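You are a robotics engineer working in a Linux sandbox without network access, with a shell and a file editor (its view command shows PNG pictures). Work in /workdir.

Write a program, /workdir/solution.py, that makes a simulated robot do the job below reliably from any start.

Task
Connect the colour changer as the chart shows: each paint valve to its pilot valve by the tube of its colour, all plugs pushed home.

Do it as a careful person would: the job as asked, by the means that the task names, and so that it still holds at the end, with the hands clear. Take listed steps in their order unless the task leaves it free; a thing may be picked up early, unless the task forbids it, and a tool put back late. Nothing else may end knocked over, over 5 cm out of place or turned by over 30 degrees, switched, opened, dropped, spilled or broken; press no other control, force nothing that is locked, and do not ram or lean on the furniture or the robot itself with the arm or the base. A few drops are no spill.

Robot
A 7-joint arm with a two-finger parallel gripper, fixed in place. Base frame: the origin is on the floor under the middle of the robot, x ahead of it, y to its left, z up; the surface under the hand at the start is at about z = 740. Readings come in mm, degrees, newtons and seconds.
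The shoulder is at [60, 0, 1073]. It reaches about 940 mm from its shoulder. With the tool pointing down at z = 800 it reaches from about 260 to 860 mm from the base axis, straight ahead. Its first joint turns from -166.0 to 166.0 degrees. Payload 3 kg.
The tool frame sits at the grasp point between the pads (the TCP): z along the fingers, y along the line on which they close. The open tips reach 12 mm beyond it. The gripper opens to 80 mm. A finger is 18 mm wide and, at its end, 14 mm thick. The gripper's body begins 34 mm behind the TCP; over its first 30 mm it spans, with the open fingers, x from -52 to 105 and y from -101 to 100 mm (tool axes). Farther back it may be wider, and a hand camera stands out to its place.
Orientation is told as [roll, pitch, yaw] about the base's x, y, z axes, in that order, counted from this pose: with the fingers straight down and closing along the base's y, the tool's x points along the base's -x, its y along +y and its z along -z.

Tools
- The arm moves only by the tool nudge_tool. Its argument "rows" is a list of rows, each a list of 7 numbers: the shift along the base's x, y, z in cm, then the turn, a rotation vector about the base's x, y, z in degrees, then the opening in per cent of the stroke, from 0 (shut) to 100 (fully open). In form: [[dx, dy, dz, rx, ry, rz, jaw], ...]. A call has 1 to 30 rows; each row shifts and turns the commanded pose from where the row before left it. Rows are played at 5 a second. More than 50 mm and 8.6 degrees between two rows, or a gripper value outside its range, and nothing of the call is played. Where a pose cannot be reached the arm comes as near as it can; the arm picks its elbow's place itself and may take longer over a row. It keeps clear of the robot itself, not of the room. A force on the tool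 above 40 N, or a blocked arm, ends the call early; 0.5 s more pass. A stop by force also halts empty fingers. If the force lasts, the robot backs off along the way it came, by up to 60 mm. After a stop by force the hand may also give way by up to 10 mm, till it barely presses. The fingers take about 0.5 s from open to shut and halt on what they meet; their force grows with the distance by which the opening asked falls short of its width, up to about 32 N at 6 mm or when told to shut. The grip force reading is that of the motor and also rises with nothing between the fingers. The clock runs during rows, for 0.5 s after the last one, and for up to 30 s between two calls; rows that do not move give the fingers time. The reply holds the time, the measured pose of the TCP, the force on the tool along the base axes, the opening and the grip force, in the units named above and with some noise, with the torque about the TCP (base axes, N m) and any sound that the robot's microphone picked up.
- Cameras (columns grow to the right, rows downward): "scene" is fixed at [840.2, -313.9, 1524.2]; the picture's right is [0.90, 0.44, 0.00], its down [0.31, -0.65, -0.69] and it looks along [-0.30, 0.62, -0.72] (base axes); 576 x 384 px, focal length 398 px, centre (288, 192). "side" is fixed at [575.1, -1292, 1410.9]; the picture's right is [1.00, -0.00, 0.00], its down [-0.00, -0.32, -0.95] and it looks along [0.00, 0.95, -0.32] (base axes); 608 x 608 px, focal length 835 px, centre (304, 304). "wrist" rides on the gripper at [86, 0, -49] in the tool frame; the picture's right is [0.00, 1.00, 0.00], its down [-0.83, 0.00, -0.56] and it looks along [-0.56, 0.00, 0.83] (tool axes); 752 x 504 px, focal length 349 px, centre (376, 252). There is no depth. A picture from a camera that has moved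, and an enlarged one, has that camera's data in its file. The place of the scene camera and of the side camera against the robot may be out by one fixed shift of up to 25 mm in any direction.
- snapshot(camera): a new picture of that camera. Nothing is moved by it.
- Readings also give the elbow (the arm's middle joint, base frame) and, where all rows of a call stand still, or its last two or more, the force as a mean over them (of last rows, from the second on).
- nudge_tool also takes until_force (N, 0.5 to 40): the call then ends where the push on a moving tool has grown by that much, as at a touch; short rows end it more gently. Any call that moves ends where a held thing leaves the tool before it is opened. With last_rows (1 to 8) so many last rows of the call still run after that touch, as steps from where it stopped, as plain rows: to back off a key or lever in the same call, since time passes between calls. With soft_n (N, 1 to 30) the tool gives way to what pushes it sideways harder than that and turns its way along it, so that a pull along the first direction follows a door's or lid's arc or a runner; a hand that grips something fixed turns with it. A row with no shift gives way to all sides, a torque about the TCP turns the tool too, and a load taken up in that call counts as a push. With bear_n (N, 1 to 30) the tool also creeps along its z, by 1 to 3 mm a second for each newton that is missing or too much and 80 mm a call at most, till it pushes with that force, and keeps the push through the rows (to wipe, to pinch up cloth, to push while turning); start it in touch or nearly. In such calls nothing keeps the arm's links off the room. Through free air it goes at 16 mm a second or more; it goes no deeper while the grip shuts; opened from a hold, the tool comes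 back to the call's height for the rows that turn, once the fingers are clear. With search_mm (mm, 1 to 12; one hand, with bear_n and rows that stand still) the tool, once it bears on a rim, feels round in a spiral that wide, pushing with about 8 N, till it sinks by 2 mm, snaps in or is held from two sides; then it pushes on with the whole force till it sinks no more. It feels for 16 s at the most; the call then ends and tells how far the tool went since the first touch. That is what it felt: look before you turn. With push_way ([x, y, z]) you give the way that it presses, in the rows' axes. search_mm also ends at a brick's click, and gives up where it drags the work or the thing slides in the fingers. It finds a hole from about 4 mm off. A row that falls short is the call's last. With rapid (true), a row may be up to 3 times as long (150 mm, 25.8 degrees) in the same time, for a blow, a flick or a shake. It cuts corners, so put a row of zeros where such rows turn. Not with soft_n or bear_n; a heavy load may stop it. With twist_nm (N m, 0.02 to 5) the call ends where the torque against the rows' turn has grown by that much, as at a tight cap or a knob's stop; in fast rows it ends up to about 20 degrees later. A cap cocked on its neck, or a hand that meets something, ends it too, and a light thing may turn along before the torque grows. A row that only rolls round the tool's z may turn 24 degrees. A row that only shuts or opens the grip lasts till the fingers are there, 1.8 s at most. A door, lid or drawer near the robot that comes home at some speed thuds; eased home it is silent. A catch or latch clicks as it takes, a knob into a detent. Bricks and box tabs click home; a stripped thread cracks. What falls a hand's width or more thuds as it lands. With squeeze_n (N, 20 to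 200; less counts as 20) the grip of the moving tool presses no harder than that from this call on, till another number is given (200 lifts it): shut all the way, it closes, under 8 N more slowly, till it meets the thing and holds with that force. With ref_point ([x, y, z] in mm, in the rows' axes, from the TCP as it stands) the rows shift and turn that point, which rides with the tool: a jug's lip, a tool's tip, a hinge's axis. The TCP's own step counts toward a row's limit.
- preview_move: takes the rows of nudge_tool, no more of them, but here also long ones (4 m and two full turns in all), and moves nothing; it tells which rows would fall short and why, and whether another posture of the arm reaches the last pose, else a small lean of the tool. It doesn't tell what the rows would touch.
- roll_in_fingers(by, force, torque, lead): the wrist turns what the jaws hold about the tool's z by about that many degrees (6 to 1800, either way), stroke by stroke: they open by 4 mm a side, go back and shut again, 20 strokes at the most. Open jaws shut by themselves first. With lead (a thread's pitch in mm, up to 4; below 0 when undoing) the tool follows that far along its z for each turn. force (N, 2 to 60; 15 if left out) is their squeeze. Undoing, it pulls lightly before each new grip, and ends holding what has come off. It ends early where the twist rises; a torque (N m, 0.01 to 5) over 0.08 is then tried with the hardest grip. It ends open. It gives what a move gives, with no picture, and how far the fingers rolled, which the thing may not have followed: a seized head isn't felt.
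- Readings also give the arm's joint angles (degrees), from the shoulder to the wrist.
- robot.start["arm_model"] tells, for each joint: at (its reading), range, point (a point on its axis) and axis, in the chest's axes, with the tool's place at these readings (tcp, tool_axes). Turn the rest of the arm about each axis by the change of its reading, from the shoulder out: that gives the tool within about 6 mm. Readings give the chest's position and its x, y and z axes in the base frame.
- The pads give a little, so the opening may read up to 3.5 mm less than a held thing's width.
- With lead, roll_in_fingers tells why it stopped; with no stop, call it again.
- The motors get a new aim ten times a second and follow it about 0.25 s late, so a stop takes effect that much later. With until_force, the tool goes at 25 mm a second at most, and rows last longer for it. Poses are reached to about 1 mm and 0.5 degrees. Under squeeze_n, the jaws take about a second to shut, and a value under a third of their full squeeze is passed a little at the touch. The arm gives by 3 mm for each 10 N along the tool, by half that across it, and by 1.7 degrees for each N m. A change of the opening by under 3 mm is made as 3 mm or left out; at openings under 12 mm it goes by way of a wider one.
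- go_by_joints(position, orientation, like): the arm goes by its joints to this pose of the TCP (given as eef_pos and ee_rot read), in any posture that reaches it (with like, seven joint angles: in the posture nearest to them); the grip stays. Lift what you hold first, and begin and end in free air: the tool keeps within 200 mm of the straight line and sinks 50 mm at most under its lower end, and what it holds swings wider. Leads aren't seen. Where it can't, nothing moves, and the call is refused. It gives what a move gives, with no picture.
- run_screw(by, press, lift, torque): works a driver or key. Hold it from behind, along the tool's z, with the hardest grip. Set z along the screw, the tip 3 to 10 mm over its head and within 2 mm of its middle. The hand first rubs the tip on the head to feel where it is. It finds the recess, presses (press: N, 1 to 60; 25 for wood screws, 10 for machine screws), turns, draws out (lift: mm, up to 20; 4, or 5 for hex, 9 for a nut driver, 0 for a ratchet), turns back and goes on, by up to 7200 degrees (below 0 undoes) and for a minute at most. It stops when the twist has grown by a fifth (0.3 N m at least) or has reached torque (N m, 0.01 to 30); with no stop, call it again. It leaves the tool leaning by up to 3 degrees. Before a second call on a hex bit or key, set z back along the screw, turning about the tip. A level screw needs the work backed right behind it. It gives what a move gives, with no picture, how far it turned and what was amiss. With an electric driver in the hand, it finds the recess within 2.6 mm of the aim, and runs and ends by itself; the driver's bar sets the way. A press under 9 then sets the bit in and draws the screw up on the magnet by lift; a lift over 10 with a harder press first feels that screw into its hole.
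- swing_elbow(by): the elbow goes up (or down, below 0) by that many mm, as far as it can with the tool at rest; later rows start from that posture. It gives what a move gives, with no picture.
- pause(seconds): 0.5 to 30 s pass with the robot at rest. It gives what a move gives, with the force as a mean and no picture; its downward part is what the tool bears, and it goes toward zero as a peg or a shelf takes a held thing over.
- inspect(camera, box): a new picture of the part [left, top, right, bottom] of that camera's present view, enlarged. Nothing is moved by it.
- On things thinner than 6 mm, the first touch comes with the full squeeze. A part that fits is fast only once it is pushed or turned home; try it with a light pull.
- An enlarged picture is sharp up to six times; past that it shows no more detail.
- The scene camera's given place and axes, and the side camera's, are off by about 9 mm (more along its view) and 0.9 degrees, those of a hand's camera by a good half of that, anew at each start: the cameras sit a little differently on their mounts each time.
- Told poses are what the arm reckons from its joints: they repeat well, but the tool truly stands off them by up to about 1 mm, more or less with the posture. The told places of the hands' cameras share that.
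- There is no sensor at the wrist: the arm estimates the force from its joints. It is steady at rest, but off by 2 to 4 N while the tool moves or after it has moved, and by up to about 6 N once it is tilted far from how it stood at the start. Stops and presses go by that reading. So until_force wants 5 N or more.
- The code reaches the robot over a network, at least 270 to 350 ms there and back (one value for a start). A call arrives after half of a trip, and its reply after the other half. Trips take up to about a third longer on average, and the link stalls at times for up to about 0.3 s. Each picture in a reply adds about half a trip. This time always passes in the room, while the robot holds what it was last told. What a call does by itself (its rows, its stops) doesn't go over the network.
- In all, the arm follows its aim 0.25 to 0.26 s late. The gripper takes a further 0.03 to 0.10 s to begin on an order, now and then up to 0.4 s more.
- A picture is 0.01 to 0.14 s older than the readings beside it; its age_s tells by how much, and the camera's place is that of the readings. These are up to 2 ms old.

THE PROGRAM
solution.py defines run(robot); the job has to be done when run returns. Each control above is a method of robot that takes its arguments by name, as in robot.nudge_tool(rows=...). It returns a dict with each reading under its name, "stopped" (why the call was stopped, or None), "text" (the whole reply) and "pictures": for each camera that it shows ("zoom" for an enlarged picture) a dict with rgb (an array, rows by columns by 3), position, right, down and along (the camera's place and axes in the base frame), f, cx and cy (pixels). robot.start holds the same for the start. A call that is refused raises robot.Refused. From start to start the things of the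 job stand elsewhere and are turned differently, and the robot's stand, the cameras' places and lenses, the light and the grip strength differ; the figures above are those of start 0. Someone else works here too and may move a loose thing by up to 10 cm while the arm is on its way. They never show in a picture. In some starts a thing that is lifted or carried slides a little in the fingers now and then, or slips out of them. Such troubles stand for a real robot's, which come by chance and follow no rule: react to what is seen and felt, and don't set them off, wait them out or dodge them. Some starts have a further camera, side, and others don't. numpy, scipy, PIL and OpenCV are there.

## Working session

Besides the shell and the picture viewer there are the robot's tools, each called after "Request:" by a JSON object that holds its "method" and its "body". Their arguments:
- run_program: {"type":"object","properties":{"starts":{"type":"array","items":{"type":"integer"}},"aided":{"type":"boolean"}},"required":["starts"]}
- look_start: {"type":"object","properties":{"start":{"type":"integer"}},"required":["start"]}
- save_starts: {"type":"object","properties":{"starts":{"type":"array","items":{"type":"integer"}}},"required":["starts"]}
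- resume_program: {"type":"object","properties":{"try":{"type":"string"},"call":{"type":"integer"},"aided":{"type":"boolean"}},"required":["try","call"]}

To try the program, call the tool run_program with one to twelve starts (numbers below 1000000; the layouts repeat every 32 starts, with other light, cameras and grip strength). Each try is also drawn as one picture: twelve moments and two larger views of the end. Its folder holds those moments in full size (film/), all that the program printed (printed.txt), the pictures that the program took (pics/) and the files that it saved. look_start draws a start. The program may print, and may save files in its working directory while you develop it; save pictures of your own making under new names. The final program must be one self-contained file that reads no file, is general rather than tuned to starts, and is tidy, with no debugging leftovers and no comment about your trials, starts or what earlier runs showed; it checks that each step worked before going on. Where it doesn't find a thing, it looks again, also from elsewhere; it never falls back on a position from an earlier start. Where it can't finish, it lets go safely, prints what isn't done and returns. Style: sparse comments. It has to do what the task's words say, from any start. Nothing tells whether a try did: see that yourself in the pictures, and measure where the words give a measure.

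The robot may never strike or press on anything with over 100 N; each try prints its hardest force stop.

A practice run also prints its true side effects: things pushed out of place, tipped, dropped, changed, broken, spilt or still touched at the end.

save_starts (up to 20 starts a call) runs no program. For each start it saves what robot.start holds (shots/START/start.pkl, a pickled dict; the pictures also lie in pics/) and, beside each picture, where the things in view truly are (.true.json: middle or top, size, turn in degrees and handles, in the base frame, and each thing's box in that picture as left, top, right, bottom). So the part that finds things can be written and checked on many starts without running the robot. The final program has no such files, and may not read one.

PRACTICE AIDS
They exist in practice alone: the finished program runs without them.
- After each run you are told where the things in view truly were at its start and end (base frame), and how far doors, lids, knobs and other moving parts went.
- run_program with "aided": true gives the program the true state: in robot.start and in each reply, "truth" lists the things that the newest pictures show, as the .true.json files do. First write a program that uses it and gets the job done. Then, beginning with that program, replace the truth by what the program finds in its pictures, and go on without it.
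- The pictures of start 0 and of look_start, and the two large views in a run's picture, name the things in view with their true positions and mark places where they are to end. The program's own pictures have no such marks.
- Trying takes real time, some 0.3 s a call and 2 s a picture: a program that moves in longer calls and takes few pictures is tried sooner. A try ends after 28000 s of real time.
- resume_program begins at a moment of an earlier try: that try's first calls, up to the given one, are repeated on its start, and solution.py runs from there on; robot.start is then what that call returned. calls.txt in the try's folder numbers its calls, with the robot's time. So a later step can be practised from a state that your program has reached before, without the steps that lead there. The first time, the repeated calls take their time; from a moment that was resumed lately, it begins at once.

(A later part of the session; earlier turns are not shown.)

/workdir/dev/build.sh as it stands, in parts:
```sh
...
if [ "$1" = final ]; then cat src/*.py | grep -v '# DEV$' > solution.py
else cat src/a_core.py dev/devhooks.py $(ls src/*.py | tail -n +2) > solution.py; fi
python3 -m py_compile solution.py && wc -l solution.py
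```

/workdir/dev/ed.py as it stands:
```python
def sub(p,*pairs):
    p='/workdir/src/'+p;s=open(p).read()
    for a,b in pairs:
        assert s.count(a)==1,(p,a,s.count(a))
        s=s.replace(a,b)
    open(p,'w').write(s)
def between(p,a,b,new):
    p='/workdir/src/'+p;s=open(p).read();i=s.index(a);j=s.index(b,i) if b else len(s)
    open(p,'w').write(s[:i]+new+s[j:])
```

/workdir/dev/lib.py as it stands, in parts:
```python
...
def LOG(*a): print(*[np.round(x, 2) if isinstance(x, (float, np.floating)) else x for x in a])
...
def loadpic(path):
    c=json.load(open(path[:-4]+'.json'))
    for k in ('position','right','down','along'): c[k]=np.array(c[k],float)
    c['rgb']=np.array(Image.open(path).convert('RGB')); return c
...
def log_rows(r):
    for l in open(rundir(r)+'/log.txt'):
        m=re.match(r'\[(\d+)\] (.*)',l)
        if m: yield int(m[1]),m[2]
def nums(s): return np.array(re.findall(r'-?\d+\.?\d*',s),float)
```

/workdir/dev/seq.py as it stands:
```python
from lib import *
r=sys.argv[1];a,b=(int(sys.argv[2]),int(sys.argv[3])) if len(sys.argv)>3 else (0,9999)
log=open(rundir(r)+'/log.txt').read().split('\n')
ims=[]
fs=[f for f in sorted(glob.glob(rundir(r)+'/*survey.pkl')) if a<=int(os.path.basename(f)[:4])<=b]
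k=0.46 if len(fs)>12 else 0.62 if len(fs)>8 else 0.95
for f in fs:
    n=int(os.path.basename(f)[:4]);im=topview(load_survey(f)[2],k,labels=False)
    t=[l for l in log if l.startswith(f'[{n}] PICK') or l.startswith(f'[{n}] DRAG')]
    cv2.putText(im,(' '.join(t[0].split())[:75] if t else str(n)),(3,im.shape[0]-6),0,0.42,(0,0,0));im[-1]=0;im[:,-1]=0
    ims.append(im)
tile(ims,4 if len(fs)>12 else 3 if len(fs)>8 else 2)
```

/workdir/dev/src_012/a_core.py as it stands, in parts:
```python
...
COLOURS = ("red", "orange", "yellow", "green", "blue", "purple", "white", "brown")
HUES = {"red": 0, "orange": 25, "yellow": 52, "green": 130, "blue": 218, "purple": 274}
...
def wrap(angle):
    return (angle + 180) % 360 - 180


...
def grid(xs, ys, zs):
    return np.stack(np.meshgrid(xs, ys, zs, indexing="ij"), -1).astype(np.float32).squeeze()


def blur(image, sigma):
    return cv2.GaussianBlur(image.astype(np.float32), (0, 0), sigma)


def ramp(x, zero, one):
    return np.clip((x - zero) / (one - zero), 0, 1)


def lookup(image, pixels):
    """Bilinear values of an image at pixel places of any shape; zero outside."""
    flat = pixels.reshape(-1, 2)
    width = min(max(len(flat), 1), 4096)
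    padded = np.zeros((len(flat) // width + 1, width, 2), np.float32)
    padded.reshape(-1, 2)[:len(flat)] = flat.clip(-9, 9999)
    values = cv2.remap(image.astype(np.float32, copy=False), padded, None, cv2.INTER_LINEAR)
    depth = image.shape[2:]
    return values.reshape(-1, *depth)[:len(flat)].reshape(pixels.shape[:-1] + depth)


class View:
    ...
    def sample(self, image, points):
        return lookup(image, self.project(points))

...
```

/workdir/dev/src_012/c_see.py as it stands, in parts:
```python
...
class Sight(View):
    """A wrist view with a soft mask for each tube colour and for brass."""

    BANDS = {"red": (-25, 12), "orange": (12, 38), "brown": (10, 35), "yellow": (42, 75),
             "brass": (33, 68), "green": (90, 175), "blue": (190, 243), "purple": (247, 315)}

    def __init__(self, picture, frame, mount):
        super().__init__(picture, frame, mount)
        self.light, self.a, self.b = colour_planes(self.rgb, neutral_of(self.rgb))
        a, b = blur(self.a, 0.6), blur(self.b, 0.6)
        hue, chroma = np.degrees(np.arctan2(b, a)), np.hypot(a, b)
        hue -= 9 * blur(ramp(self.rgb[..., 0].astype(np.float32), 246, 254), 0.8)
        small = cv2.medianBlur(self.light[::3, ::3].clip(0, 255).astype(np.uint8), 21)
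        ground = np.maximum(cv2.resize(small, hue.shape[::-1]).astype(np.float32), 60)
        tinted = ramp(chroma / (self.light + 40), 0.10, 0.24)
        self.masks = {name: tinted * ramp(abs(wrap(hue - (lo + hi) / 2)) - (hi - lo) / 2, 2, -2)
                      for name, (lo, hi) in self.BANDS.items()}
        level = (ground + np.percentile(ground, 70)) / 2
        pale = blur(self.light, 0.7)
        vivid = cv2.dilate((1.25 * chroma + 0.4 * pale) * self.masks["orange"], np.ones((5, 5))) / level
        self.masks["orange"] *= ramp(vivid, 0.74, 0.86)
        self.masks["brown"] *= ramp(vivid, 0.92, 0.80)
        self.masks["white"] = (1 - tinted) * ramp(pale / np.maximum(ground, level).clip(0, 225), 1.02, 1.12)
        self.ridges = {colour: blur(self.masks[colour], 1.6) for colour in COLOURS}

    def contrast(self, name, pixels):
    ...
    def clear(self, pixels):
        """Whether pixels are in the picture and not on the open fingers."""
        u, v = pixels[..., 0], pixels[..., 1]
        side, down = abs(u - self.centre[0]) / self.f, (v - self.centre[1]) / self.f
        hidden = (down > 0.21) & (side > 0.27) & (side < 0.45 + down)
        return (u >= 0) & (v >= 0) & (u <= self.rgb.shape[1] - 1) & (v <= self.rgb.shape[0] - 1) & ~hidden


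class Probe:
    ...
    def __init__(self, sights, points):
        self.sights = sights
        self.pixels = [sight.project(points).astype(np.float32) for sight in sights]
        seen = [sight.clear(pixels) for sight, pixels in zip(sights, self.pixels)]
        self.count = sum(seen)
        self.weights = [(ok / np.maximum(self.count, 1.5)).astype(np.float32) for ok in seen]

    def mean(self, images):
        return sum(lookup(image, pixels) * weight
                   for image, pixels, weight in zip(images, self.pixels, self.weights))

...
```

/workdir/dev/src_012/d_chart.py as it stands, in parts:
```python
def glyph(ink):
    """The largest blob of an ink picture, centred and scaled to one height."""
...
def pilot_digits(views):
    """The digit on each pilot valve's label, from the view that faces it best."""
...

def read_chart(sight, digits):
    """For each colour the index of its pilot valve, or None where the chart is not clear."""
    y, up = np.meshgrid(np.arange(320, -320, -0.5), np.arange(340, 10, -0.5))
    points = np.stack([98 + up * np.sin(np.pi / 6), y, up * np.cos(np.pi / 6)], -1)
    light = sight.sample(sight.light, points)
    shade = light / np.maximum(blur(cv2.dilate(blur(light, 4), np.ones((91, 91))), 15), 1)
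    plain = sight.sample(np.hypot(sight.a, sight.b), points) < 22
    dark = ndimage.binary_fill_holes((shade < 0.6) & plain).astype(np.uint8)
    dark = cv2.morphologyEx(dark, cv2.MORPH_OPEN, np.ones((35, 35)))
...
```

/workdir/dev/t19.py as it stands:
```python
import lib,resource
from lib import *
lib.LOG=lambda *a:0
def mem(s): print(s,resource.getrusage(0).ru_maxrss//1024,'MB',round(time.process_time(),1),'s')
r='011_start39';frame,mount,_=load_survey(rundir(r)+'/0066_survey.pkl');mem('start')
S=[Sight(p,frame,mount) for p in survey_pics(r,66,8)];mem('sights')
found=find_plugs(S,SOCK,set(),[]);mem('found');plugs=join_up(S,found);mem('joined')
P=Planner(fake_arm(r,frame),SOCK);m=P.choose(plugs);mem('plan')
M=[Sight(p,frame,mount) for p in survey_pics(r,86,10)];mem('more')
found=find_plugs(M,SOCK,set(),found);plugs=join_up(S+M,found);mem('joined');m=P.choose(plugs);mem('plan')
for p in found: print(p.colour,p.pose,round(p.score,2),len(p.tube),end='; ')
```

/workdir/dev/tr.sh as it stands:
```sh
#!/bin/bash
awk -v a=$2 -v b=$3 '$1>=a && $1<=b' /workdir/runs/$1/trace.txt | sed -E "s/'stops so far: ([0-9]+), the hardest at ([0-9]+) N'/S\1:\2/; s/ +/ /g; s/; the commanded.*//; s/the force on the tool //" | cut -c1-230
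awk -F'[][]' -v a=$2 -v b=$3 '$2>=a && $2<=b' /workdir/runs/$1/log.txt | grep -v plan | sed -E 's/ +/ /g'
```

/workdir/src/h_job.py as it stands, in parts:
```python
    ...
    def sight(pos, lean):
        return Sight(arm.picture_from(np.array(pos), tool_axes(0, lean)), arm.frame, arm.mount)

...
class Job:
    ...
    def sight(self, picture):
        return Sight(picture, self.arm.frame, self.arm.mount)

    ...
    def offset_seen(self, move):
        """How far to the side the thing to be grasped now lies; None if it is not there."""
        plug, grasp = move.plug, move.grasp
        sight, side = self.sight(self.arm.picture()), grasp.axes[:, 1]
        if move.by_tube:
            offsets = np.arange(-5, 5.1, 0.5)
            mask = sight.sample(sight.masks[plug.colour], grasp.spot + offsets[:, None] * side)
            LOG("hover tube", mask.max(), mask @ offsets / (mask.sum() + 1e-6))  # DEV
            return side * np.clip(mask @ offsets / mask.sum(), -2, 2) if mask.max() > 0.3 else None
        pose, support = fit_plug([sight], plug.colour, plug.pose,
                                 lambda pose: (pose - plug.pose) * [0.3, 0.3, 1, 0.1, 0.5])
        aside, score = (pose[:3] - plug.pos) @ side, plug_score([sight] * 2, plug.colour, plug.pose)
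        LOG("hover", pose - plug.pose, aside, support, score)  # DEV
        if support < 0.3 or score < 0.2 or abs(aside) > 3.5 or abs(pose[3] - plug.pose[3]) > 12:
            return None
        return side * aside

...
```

```bash
cd /workdir/dev; python3 - <<'EOF'
from ed import *
sub('a_core.py',("""    values = cv2.remap(image.astype(np.float32, copy=False), padded, None, cv2.INTER_LINEAR)
""","""    source = image if image.dtype == np.uint8 else image.astype(np.float32, copy=False)
    values = cv2.remap(source, padded, None, cv2.INTER_LINEAR).astype(np.float32)
"""))
sub('c_see.py',
('''"""A wrist view with a soft mask for each''','''"""A wrist view with a soft mask (0 to 255) for each'''),
("""        self.masks = {name: tinted * ramp(abs(wrap(hue - (lo + hi) / 2)) - (hi - lo) / 2, 2, -2)
                      for name""","""        masks = {name: tinted * ramp(abs(wrap(hue - (lo + hi) / 2)) - (hi - lo) / 2, 2, -2)
                 for name"""),
('''* self.masks["orange"], np''','''* masks["orange"], np'''),
('''self.masks["orange"] *=''','''masks["orange"] *='''),('''self.masks["brown"] *=''','''masks["brown"] *='''),('''self.masks["white"] =''','''masks["white"] ='''),
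("""        self.ridges = {colour: blur(self.masks[colour], 1.6) for colour in COLOURS}
""","""        self.masks = {name: np.uint8(255 * mask) for name, mask in masks.items()}
        self.ridges = {colour: np.uint8(blur(self.masks[colour], 1.6)) for colour in COLOURS}
"""),
("(ok / np.maximum(self.count, 1.5)).astype(np.float32)","np.float32(ok / np.maximum(self.count, 1.5) / 255)"))
sub('h_job.py',("offsets[:, None] * side)\n","offsets[:, None] * side) / 255\n"))
between('d_chart.py','def read_chart',None,'''def number_boxes(light, plain):
    """The chart's dark squares as (middle, glyph), gathered over several levels of darkness."""
    shade = light / np.maximum(blur(cv2.dilate(blur(light, 4), np.ones((91, 91))), 15), 1)
    found = []
    for level in (0.55, 0.47, 0.4, 0.33, 0.63, 0.7):
        dark = ndimage.binary_fill_holes((shade < level) & plain).astype(np.uint8)
        dark = cv2.morphologyEx(dark, cv2.MORPH_OPEN, np.ones((35, 35)))
        count, labels, stats, middles = cv2.connectedComponentsWithStats(dark)
        for index in range(1, count):
            width, height, area = stats[index, 2:]
            square = 58 < width < 110 and 58 < height < 115 and area > 0.85 * width * height
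            if square and middles[index, 1] < 595 and all(abs(middles[index] - old).max() > 50 for old, _ in found):
                inner = cv2.erode((labels == index).astype(np.uint8), np.ones((9, 9)))
                low, high = np.percentile(shade[inner > 0], [25, 95])
                ink = ramp((shade - low) / (high - low + 1e-6), 0.15, 0.85) * inner
                if high > 1.5 * low and 0.1 < ink.sum() / area < 0.45:
                    found.append((middles[index], glyph(ink)))
    return found


def read_chart(sight, digits):
    """For each colour the index of its pilot valve, or None where the chart is not clear."""
    y, up = np.meshgrid(np.arange(320, -320, -0.5), np.arange(340, 10, -0.5))
    points = np.stack([98 + up * np.sin(np.pi / 6), y, up * np.cos(np.pi / 6)], -1)
    found = number_boxes(sight.sample(sight.light, points), sight.sample(np.hypot(sight.a, sight.b), points) < 22)
    if len(found) < len(COLOURS):
        return None
    boxes, shapes = map(np.array, zip(*found))
    likeness = digits @ shapes.T
    every, matches = linear_sum_assignment(-likeness)
    boxes = boxes[matches]
    columns = boxes[boxes[:, 0].argsort()].reshape(2, -1, 2).mean(1)
    spread = grid([-9, 0, 9], [-9, 0, 9], 0).reshape(-1, 3)[:, :2]
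    discs = lookup(points, boxes[:, None] - 0.67 * (columns[1] - columns[0]) + spread)
    value, a, b = (sight.sample(plane, discs).mean(1) for plane in (sight.light, sight.a, sight.b))
    hue, chroma = np.degrees(np.arctan2(b, a)), np.hypot(a, b)
    unlike = [abs(wrap(hue - centre)) / 30 + ramp(chroma, 40, 15) for centre in HUES.values()]
    unlike = np.array(unlike + [4 * chroma / (value + 1), unlike[1] + chroma / 150])
    pilots = linear_sum_assignment(unlike)[1]
    LOG("chart", len(found), pilots + 1, likeness[every, matches] * 100, unlike[every, pilots])  # DEV
    if likeness[every, matches].min() < 0.6 or unlike[every, pilots].max() > 1.2:
        return None
    return dict(zip(COLOURS, pilots))


''')
EOF
python3 t19.py | cut -c1-420; cat > t20.py <<'EOF'
from lib import *
for d in sorted(sum([glob.glob(f'/workdir/runs/{a}_start*') for a in sys.argv[1:]],[])):
    r=os.path.basename(d);cal=[(c,l) for c,l in log_rows(r) if l.startswith('cal')];n=nums(cal[-1][1]);frame,mount=n[1:5],n[5:11]
    fs=sorted([f for f in glob.glob(d+'/pics/*wrist.png') if not os.path.basename(f).startswith('000_')],key=lambda f:int(os.path.basename(f).split('_')[0]))[len(cal):]
    tries=sum(1 for c,l in log_rows(r) if l.startswith('chart'));at=[c-cal[-1][0] for c,l in log_rows(r) if l.startswith('chart')]
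    S=[Sight(loadpic(f),frame,mount) for f in fs[:3]]
    print(r[4:],at,end=' ');x=read_chart(S[2],pilot_digits(S[:2]))
    if not x: print('FAIL')
EOF
python3 t20.py 010 011 012
```

```text
start 94 MB 0.6 s
sights 226 MB 1.3 s
found 275 MB 4.2 s
joined 275 MB 5.8 s
plan 275 MB 20.7 s
more 359 MB 21.6 s
joined 420 MB 24.5 s
plan 420 MB 38.3 s
green [-150.6   68.4    5.7   11.2    0.6] 0.94 73; green [-141.3   21.2    5.6   11.2    0.6] 0.94 73; blue [-94.7 -47.8   6.    3.1   0.1] 0.93 73; white [ -81.9 -179.9    6.2    7.9    0.9] 0.93 73; orange [-214.6  247.     5.6   12.4    0.5] 0.92 29; blue [-92.1 -95.7   6.1   2.9   0.5] 0.92 73; yellow [-123.   186.9    6.1  -34.9   -0.6] 0.9 73; white [ -88.3 -132.3    6.1    7.7    0.6] 0.89 73; red [ -4.  417.
start0 [6] chart 8 [2 4 1 3 7 5 8 6] [97.5 97.6 96.2 98.2 96.1 97.5 99.3 98.1] [0.  0.  0.  0.  0.1 0.2 0.1 0.4]
start12 [8] chart 8 [2 4 1 3 7 5 8 6] [97.6 95.5 94.5 91.4 96.7 96.9 88.9 95.5] [0.  0.1 0.1 0.  0.1 0.2 0.1 0.4]
start18 [6] chart 10 [2 4 1 3 7 5 8 6] [97.9 96.5 94.2 98.6 94.9 95.9 97.  97.4] [0.  0.  0.  0.  0.1 0.2 0.  0.4]
start25 [12] chart 8 [2 4 1 3 7 5 8 6] [96.3 98.8 97.4 99.1 98.3 97.1 98.1 97. ] [0.  0.  0.  0.  0.1 0.2 0.  0.4]
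start5 [6] chart 8 [2 4 1 3 7 5 8 6] [96.2 96.8 95.9 98.7 95.2 98.  95.4 95.5] [0.  0.1 0.1 0.  0.1 0.2 0.  0.5]
start6 [8] chart 8 [2 4 1 3 7 5 8 6] [98.3 94.7 98.3 96.5 98.6 98.5 97.  99.2] [0.1 0.  0.  0.  0.1 0.2 0.1 0.4]
start33 [7] chart 8 [2 4 1 3 7 5 8 6] [97.6 97.  96.9 97.7 96.  96.4 99.6 98.3] [0.  0.1 0.1 0.  0.1 0.2 0.  0.3]
start34 [7] chart 8 [2 4 1 3 7 5 8 6] [99.2 98.7 98.1 99.6 98.4 98.5 99.3 98.5] [0.  0.1 0.1 0.  0.1 0.2 0.  0.4]
start35 [7] chart 8 [2 4 1 3 7 5 8 6] [96.6 93.9 95.7 95.9 96.2 96.7 96.5 98.3] [0.1 0.  0.1 0.1 0.1 0.2 0.  0.4]
start36 [7] chart 9 [2 4 1 3 7 5 8 6] [98.6 98.2 97.4 98.3 98.5 98.4 97.9 99. ] [0.1 0.  0.  0.1 0.1 0.2 0.  0.4]
start39 [28] chart 8 [2 4 1 3 7 5 8 6] [98.3 98.  95.6 98.8 93.5 95.3 98.5 98. ] [0.  0.1 0.1 0.  0.1 0.2 0.1 0.4]
start63 [7] chart 8 [2 4 1 3 7 5 8 6] [99.  97.  97.2 97.8 95.2 97.1 98.1 94.5] [0.  0.1 0.1 0.  0.1 0.2 0.1 0.4]
start10259 [28] chart 8 [2 4 1 3 7 5 8 6] [98.5 98.6 96.3 98.4 95.5 93.4 98.8 98.1] [0.  0.  0.1 0.  0.1 0.2 0.  0.4]
start1032 [] chart 8 [2 4 1 3 7 5 8 6] [96.5 97.8 97.3 98.3 92.3 87.4 99.3 97.7] [0.  0.1 0.1 0.  0.1 0.2 0.  0.5]
start11284 [7] chart 8 [2 4 1 3 7 5 8 6] [95.8 95.3 95.5 96.6 95.1 94.2 97.8 97.6] [0.1 0.  0.  0.1 0.1 0.2 0.  0.4]
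start12309 [28] chart 8 [2 4 1 3 7 5 8 6] [98.6 99.  96.4 96.  98.3 93.7 98.2 97.9] [0.  0.1 0.1 0.  0.1 0.2 0.  0.4]
start2057 [7] chart 8 [2 4 1 3 7 5 8 6] [97.6 95.4 96.4 97.3 95.9 95.8 97.8 97.2] [0.1 0.  0.1 0.  0.1 0.3 0.  0.4]
start3082 [7] chart 8 [2 4 1 3 7 5 8 6] [94.7 97.8 98.3 98.  95.  97.2 95.2 96.4] [0.1 0.  0.1 0.2 0.1 0.2 0.1 0.4]
start4107 [7] chart 8 [2 4 1 3 7 5 8 6] [98.5 96.5 98.2 97.1 94.  96.7 97.  98.5] [0.  0.  0.  0.  0.1 0.2 0.1 0.4]
start5133 [7] chart 8 [2 4 1 3 7 5 8 6] [96.  91.2 95.2 87.8 96.7 96.7 92.3 95.5] [0.  0.1 0.1 0.1 0.1 0.2 0.1 0.4]
start6158 [7] chart 8 [2 4 1 3 7 5 8 6] [98.8 97.7 97.2 98.8 96.2 96.2 96.4 97.8] [0.  0.1 0.1 0.  0.1 0.2 0.1 0.4]
start7183 [7] chart 8 [2 4 1 3 7 5 8 6] [93.1 98.3 96.3 97.5 93.1 97.  95.8 96. ] [0.1 0.  0.  0.1 0.1 0.2 0.  0.4]
start8208 [7] chart 9 [2 4 1 3 7 5 8 6] [97.4 97.5 96.  97.4 93.7 95.4 96.1 94.1] [0.1 0.1 0.1 0.  0.1 0.2 0.  0.4]
start9233 [7] chart 8 [2 4 1 3 7 5 8 6] [98.9 99.3 97.6 98.7 99.1 97.7 98.7 97.4] [0.1 0.2 0.3 0.  0.1 0.2 0.1 0.5]
```

```bash
cd /workdir; grep -B4 "PICK FAILED" runs/012_start11284/log.txt | grep -v "plan\|survey\|^--\|UNWIND\|shifted\|push" | sed -E 's/ +/ /g' | cut -c1-170; grep -h "passed its limit\|blocked" runs/012_start*/trace.txt | sed -E 's/ +/ /g' | cut -c1-230; cd dev; python3 seq.py 012_start11284
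```

```text
[649] DRAG blue [-173.1 -43.2 6.3 -50. 1.1] to [-91.8 -89.8 -0. ] [-171.8 -44.8 15.7] -50.03 25.0 False cost 7.16 4.74
[652] hover [ 2.6 -3.3 -2. 0.5 0.1] -0.1 0.94 0.49
[654] down [-0.3 1.3 5.8] [ 0.4 -1.1 3. ]
[655] PICK FAILED
[672] DRAG blue [-173.4 -43.4 6.5 -50.1 0.9] to [-167.7 -49.3 0. ] [-207.7 -4.3 13. ] -47.07 0.0 True cost 7.55 4.5
[675] hover tube 1.0 0.33
[677] down [0.5 0.1 7.1] [-0.6 -0.5 4.2]
[679] PICK FAILED
[696] DRAG blue [-173.3 -43.5 6.3 -50.1 1.2] to [-165.7 -50.4 20.2] [-205.7 -5.4 15.7] -27.1 25.0 True cost 9.32 6.26
[699] hover tube 1.0 0.49
[701] down [-0.1 1.1 3.3] [0.2 0.6 1.8]
[703] PICK FAILED
[723] DRAG blue [-173.4 -43.4 6.4 -49.8 1.2] to [-112.1 -64.4 40. ] [-192.1 -19.4 15.7] -8.82 25.0 True cost 10.58 7.5
[726] hover tube 1.0 1.01
[728] down [-4.7 1.4 11.9] [0.9 2.7 3.4]
[730] PICK FAILED
[747] DRAG blue [-173.4 -43.4 6.4 -49.8 1.2] to [-167.6 -49.3 0.1] [-207.6 -4.3 13. ] -46.83 0.0 True cost 9.8 6.74
[750] hover tube 1.0 0.16
[752] down [0.2 0.3 3.6] [-0.6 0.4 2.4]
[754] PICK FAILED
[771] DRAG blue [-173.3 -43.5 6.5 -49.8 1. ] to [-265.7 210.4 21.2] [-265.7 120.4 15.7] 21.16 25.0 True cost 8.68 4.82
[774] hover tube 1.0 -0.27
[776] down [-2. -0.5 3.1] [-0.8 0.1 4.6]
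[778] PICK FAILED
[798] DRAG blue [-173.2 -43.2 6.6 -49.8 1.1] to [-240.8 195.4 -51. ] [-240.8 105.4 15.7] -51.0 25.0 True cost 8.52 4.49
[801] hover tube 1.0 0.35
[803] down [0. 0.2 2.6] [-1.4 0.8 8.1]
[805] PICK FAILED
[825] DRAG blue [-173.2 -43.3 6.1 -49.9 1.2] to [-266.3 214.2 -61.9] [-226.3 79.2 15.7] -61.88 25.0 True cost 8.95 4.35
[828] hover tube 1.0 0.19
[830] down [0.7 1.4 2.7] [0.2 0.4 5.5]
[832] PICK FAILED
[852] DRAG blue [-173.2 -43.2 6.3 -49.8 0.8] to [-266. 209.5 -2.2] [-266. 119.5 15.7] -2.22 25.0 True cost 9.25 5.39
[855] hover tube 1.0 -0.36
[857] down [-0.7 0.4 3.3] [1.3 0.5 3.3]
[859] PICK FAILED
[879] DRAG blue [-173.2 -43.3 6.1 -49.8 1.3] to [-165.4 -50.1 21.1] [-205.4 -5.1 15.7] -24.84 25.0 True cost 10.3 7.24
[882] hover tube 1.0 0.65
[884] down [-1.4 1.2 3.2] [-1.1 1.8 5. ]
[886] PICK FAILED
[906] DRAG blue [-173.2 -43.3 6.6 -49.6 1.4] to [-92.4 -90.3 -20. ] [-172.4 -45.3 15.7] -69.62 25.0 False cost 11.06 8.64
[909] hover [ 1.7 -3.8 -2.7 0.7 0. ] 0.3 0.92 0.59
[911] down [-1.5 2.8 6.4] [ 0.8 0.9 -1.1]
[912] PICK FAILED
[929] DRAG blue [-173.5 -43.6 6.4 -49.6 1. ] to [-92.7 -90.5 -20. ] [-172.7 -45.5 15.7] -69.64 25.0 False cost 9.44 7.02
[932] hover [ 1.7 -4.1 -2.4 0.9 0.3] 0.17 0.93 0.48
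[934] down [-1. 2.6 5.9] [0.1 0.4 2. ]
[935] PICK FAILED
628 1309.0 [ -17.5 -218.3 48.4] [ 0.3 -24.7 -0. ] F [-0.6 0.1 1.3] w 11.8 [ -5. 56. 26. 90. -22. 17. -19.] ['heard: snap', 'stops so far: 1, the hardest at 40 N', 'stopped in row 9: the force on the tool passed its limit at 40 N (
794 1515.1 [ -21.3 -251.9 47.1] [ 0.5 -24.2 -0.3] F [-4.3 1.2 1.6] w 11.9 [ -2. 54. 24. 93. -18. 16. -20.] ['stops so far: 1, the hardest at 40 N', 'stopped in row 7: the force on the tool passed its limit at 40 N (the readings ar
782 1603.5 [-150.8 -224.5 171.7] [-11.5 -8.3 -26.6] F [-0.4 -2.5 -0.3] w 80.0 [ 10. 31. 8. 102. -24. 42. 17.] ['stops so far: 1, the hardest at 52 N', 'stopped in row 6: the force on the tool passed its limit at 52 N (the readings
948 1928.7 [ -22.6 -219.2 47.3] [ 0.3 -23.7 -0.1] F [-6.6 1.4 2.6] w 11.8 [ 13. 59. 9. 77. 9. 24. -36.] ['stops so far: 2, the hardest at 52 N', 'stopped in row 15: the force on the tool passed its limit at 40 N (the readings are 
573 1102.8 [-138.1 -224.9 16.6] [ 0. -25.2 3.2] F [-0.4 1.6 2.3] w 18.1 [-16. 40. 29. 126. 54. -0. -99.] ['stops so far: 1, the hardest at 40 N', 'stopped in row 7: the force on the tool passed its limit at 40 N (the readings are 
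```

View /workdir/pics/a.png

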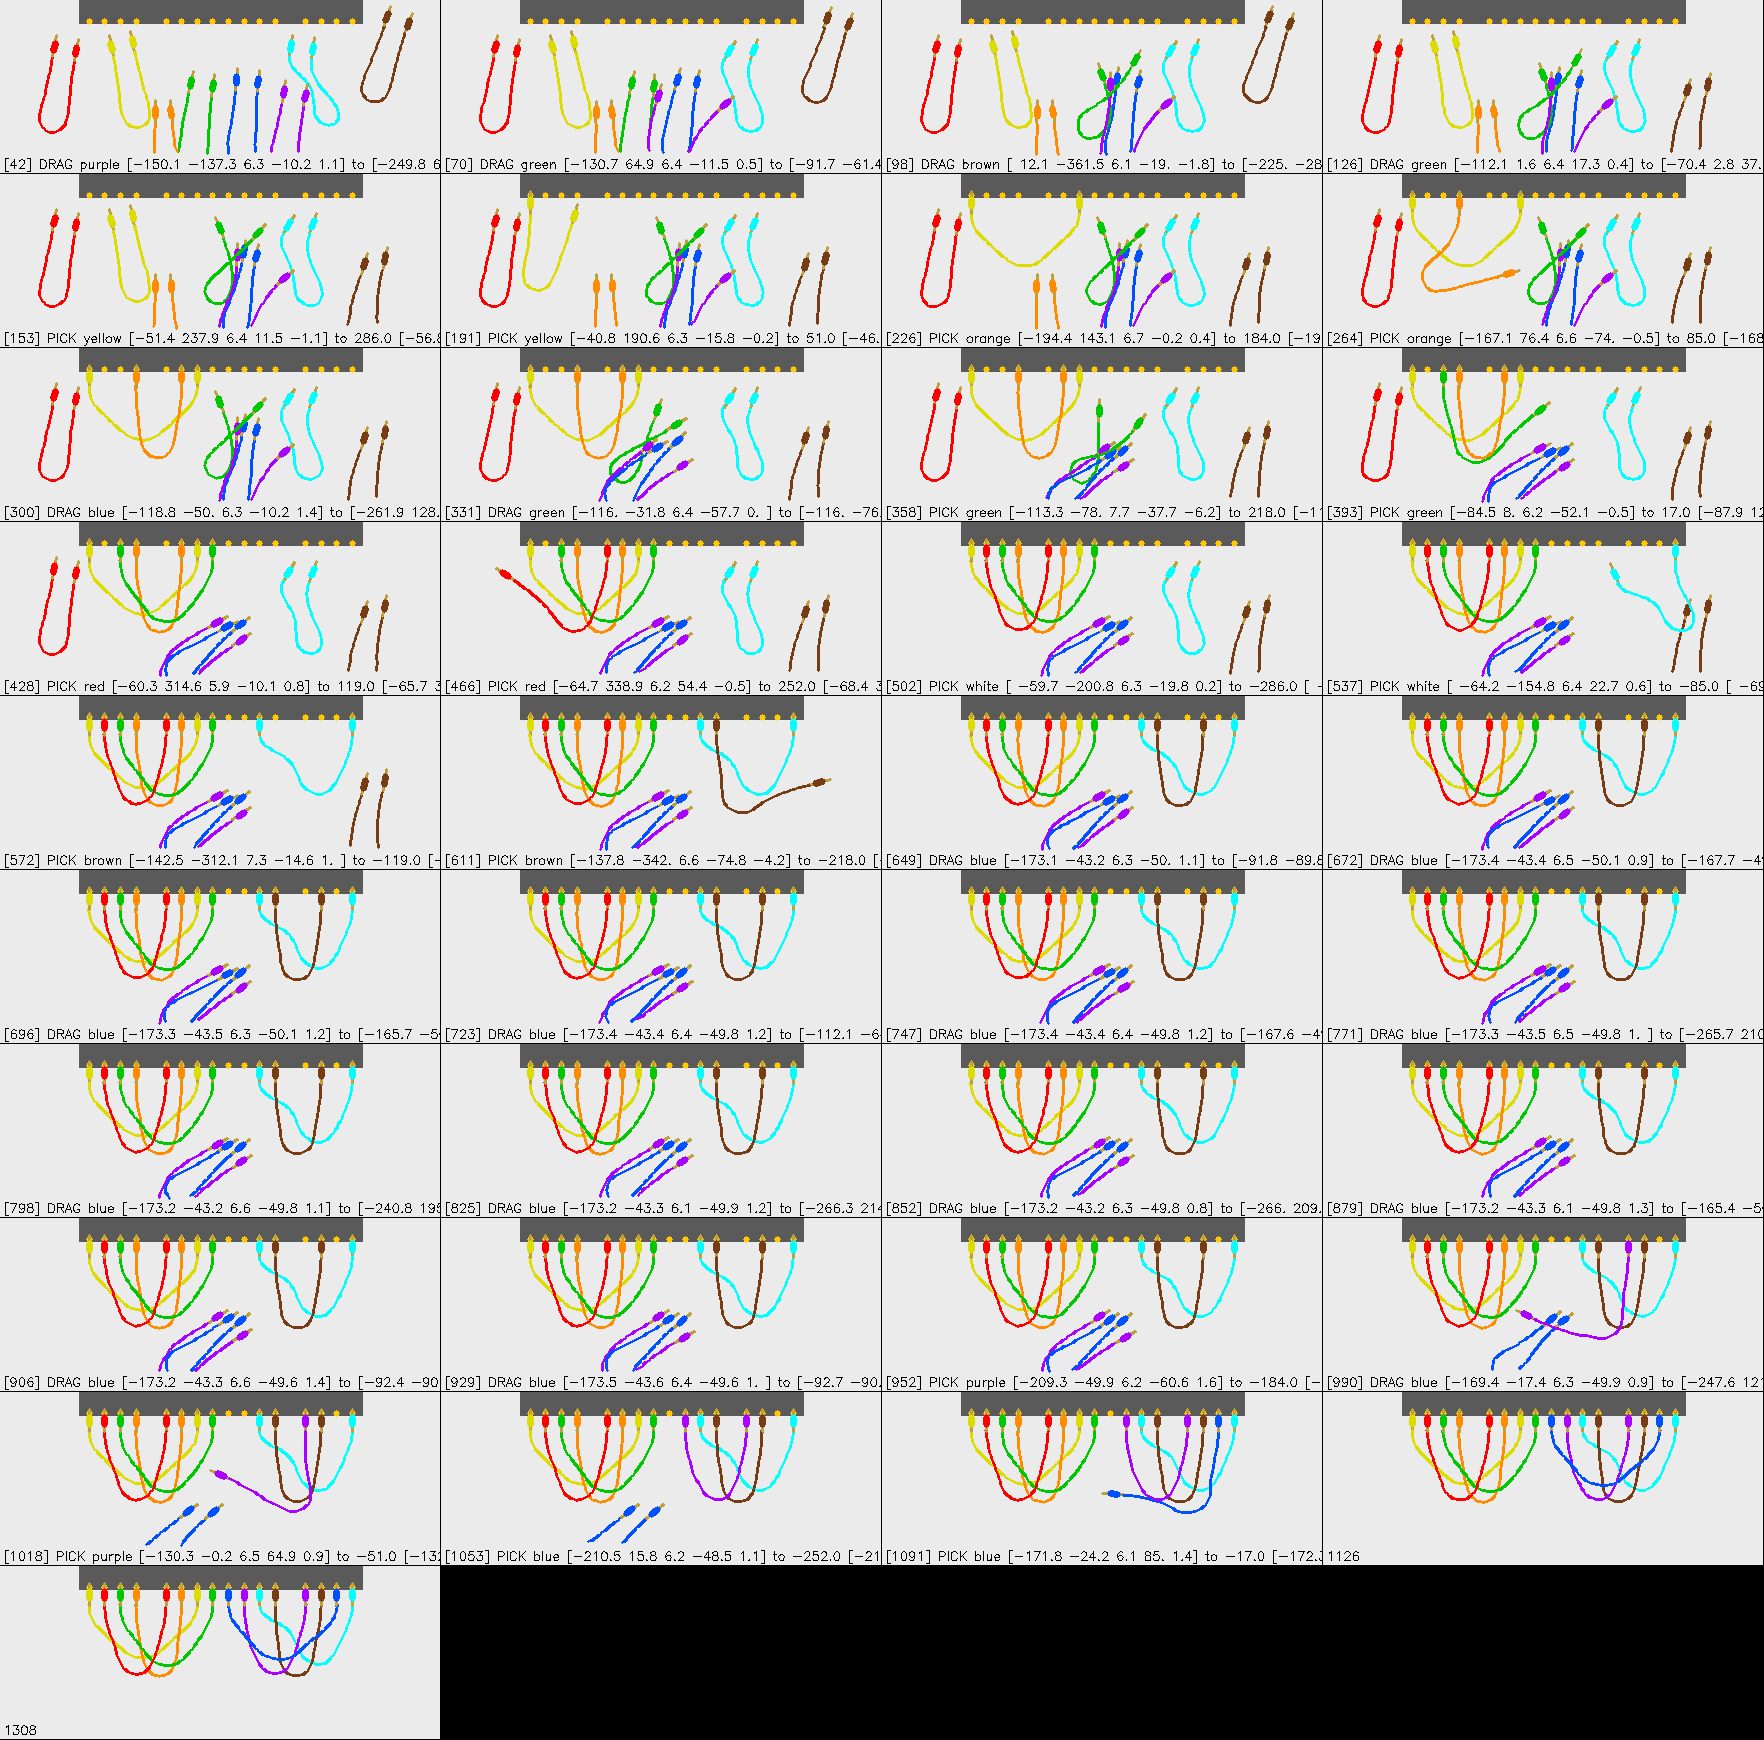

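```bash
cd /workdir; dev/tr.sh 012_start4107 772 787 | cut -c1-200; dev/tr.sh 012_start9233 571 575 | cut -c1-200; cd dev; python3 seq.py 012_start4107
```

```text
772 1576.2 [-165.9 -142. 74.2] [ -0.1 -24.8 -54.8] F [ 0.5 -0.5 -1.4] w 12.6 [ 32. 34. -12. 119. -42. 9. 73.] []
773 1580.7 [-148.6 -164.4 14.5] [ 0.1 -25. -55.2] F [-0.7 1.6 2.3] w 12.6 [ 31. 45. -14. 110. -41. 6. 74.] []
774 1581.9 [-148.7 -164.6 15.5] [ 0.1 -25. -55.3] F [ 0.7 -0.1 -0.6] w 12.6 [ 31. 45. -14. 110. -41. 6. 74.] []
775 1588.1 [-148.5 -164.6 15.6] [ 0.1 -25. -55.2] F [ 0.8 -0.1 -0.7] w 4.2 [ 31. 45. -14. 110. -41. 6. 74.] []
776 1592.3 [-146.5 -198.8 37.9] [ 0.5 -25. -55.2] F [ 3.2 4.7 -1.6] w 4.4 [ 24. 43. -8. 108. -41. 8. 68.] ["stopped in row 5: changed by as much as was asked
777 1593.7 [-153.4 -172.7 37.5] [ 0.3 -25. -55.2] F [ 0.6 -1.4 -0.7] w 4.4 [ 28. 42. -12. 112. -42. 7. 72.] []
778 1596.4 [-156.8 -175.6 16.7] [ 0.3 -25. -55.2] F [1.7 0.3 0.5] w 4.4 [ 29. 45. -13. 111. -42. 5. 73.] []
779 1597.8 [-156.8 -175.6 16.8] [ 0.3 -25. -55.2] F [ 0.8 -0.1 0.2] w 14.5 [ 29. 45. -13. 111. -42. 5. 73.] []
780 1599.5 [-173.2 -158.7 71.1] [ 0.6 -25.4 -55.3] F [ 8.7 -3.8 -3.2] w 14.9 [ 31. 34. -14. 119. -43. 7. 73.] []
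781 1601.4 [-168.8 -161.4 133.7] [ 0.6 -25.3 -55.3] F [ 29.5 -5.3 -20.5] w 17.4 [ 26. 26. -8. 121. -38. 14. 66.] []
782 1603.5 [-150.8 -224.5 171.7] [-11.5 -8.3 -26.6] F [-0.4 -2.5 -0.3] w 80.0 [ 10. 31. 8. 102. -24. 42. 17.] [S1:52, 'stopped in row 6: passed its limit at 52 N (the readings are from after the stop)
783 1606.7 [-351.7 -107.2 339.5] [-11.3 -8.1 -25.8] F [ 0.7 -0.4 -1.2] w 80.0 [ 9. -21. 10. 142. -10. 51. 6.] [S1:52]
784 1608.2 [-355.1 -111.7 339.8] [ -0.2 -0.1 -29.1] F [ 2.5 0.7 -1.1] w 80.0 [ 15. -17. 1. 136. 0. 61. 0.] [S1:52]
785 1609.8 [-355. -111.7 339.8] [ -0.2 -0.1 -29.1] F [ 2.5 0.6 -1. ] w 80.0 [ 15. -17. 1. 136. 0. 61. 0.] [S1:52]
786 1612.7 [-131. -318.6 224.8] [-13.4 12.5 0.2] F [ 0.8 -0.4 -0.4] w 80.0 [ 15. 46. -1. 65. -18. 74. -26.] [S1:52]
[773] down [ 0.2 0.1 -1.2] [-0.7 1.6 2.3]
[775] shut 4.2
[776] SNAG [-146.5 -198.8 37.9] [ 3.2 4.7 -1.6]
[777] shifted [-153.4 -172.7 37.5] [ 0.6 -1.4 -0.7] 4.4
[783] UNWIND [ 10.4 30.6 8.3 102.1 -23.8 41.5 16.7] [ 9.4 -21.4 10.2 142. -9.7 51.4 6.3] [-351.7 -107.2 339.5]
572 1098.2 [-163.3 -226.9 74.8] [ 0.2 -24.9 3.5] F [0.6 1.1 1.7] w 18.1 [-16. 27. 26. 133. 54. 7. -96.] []
573 1102.8 [-138.1 -224.9 16.6] [ 0. -25.2 3.2] F [-0.4 1.6 2.3] w 18.1 [-16. 40. 29. 126. 54. -0. -99.] [S1:40, 'stopped in row 7: passed its limit at 40 N (the readings are from after the stop)
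574 1104.4 [-138.1 -225. 16.6] [ 0. -25.2 3.2] F [-0.2 1.6 2.2] w 11.8 [-16. 40. 29. 126. 54. -0. -99.] [S1:40]
575 1108.2 [-69.6 -85.5 75.5] [ 0. -24.9 -0. ] F [-1.1 -0.8 -0.5] w 11.8 [ 6. 29. 25. 132. 55. -5. -75.] [S1:40]
[571] hover [ 0.8 0.2 -0.6 0.1 -2. ] 0.18 0.89 0.5
[573] down [-0.4 0.2 1. ] [-0.4 1.6 2.3]
[574] shut 11.8
```

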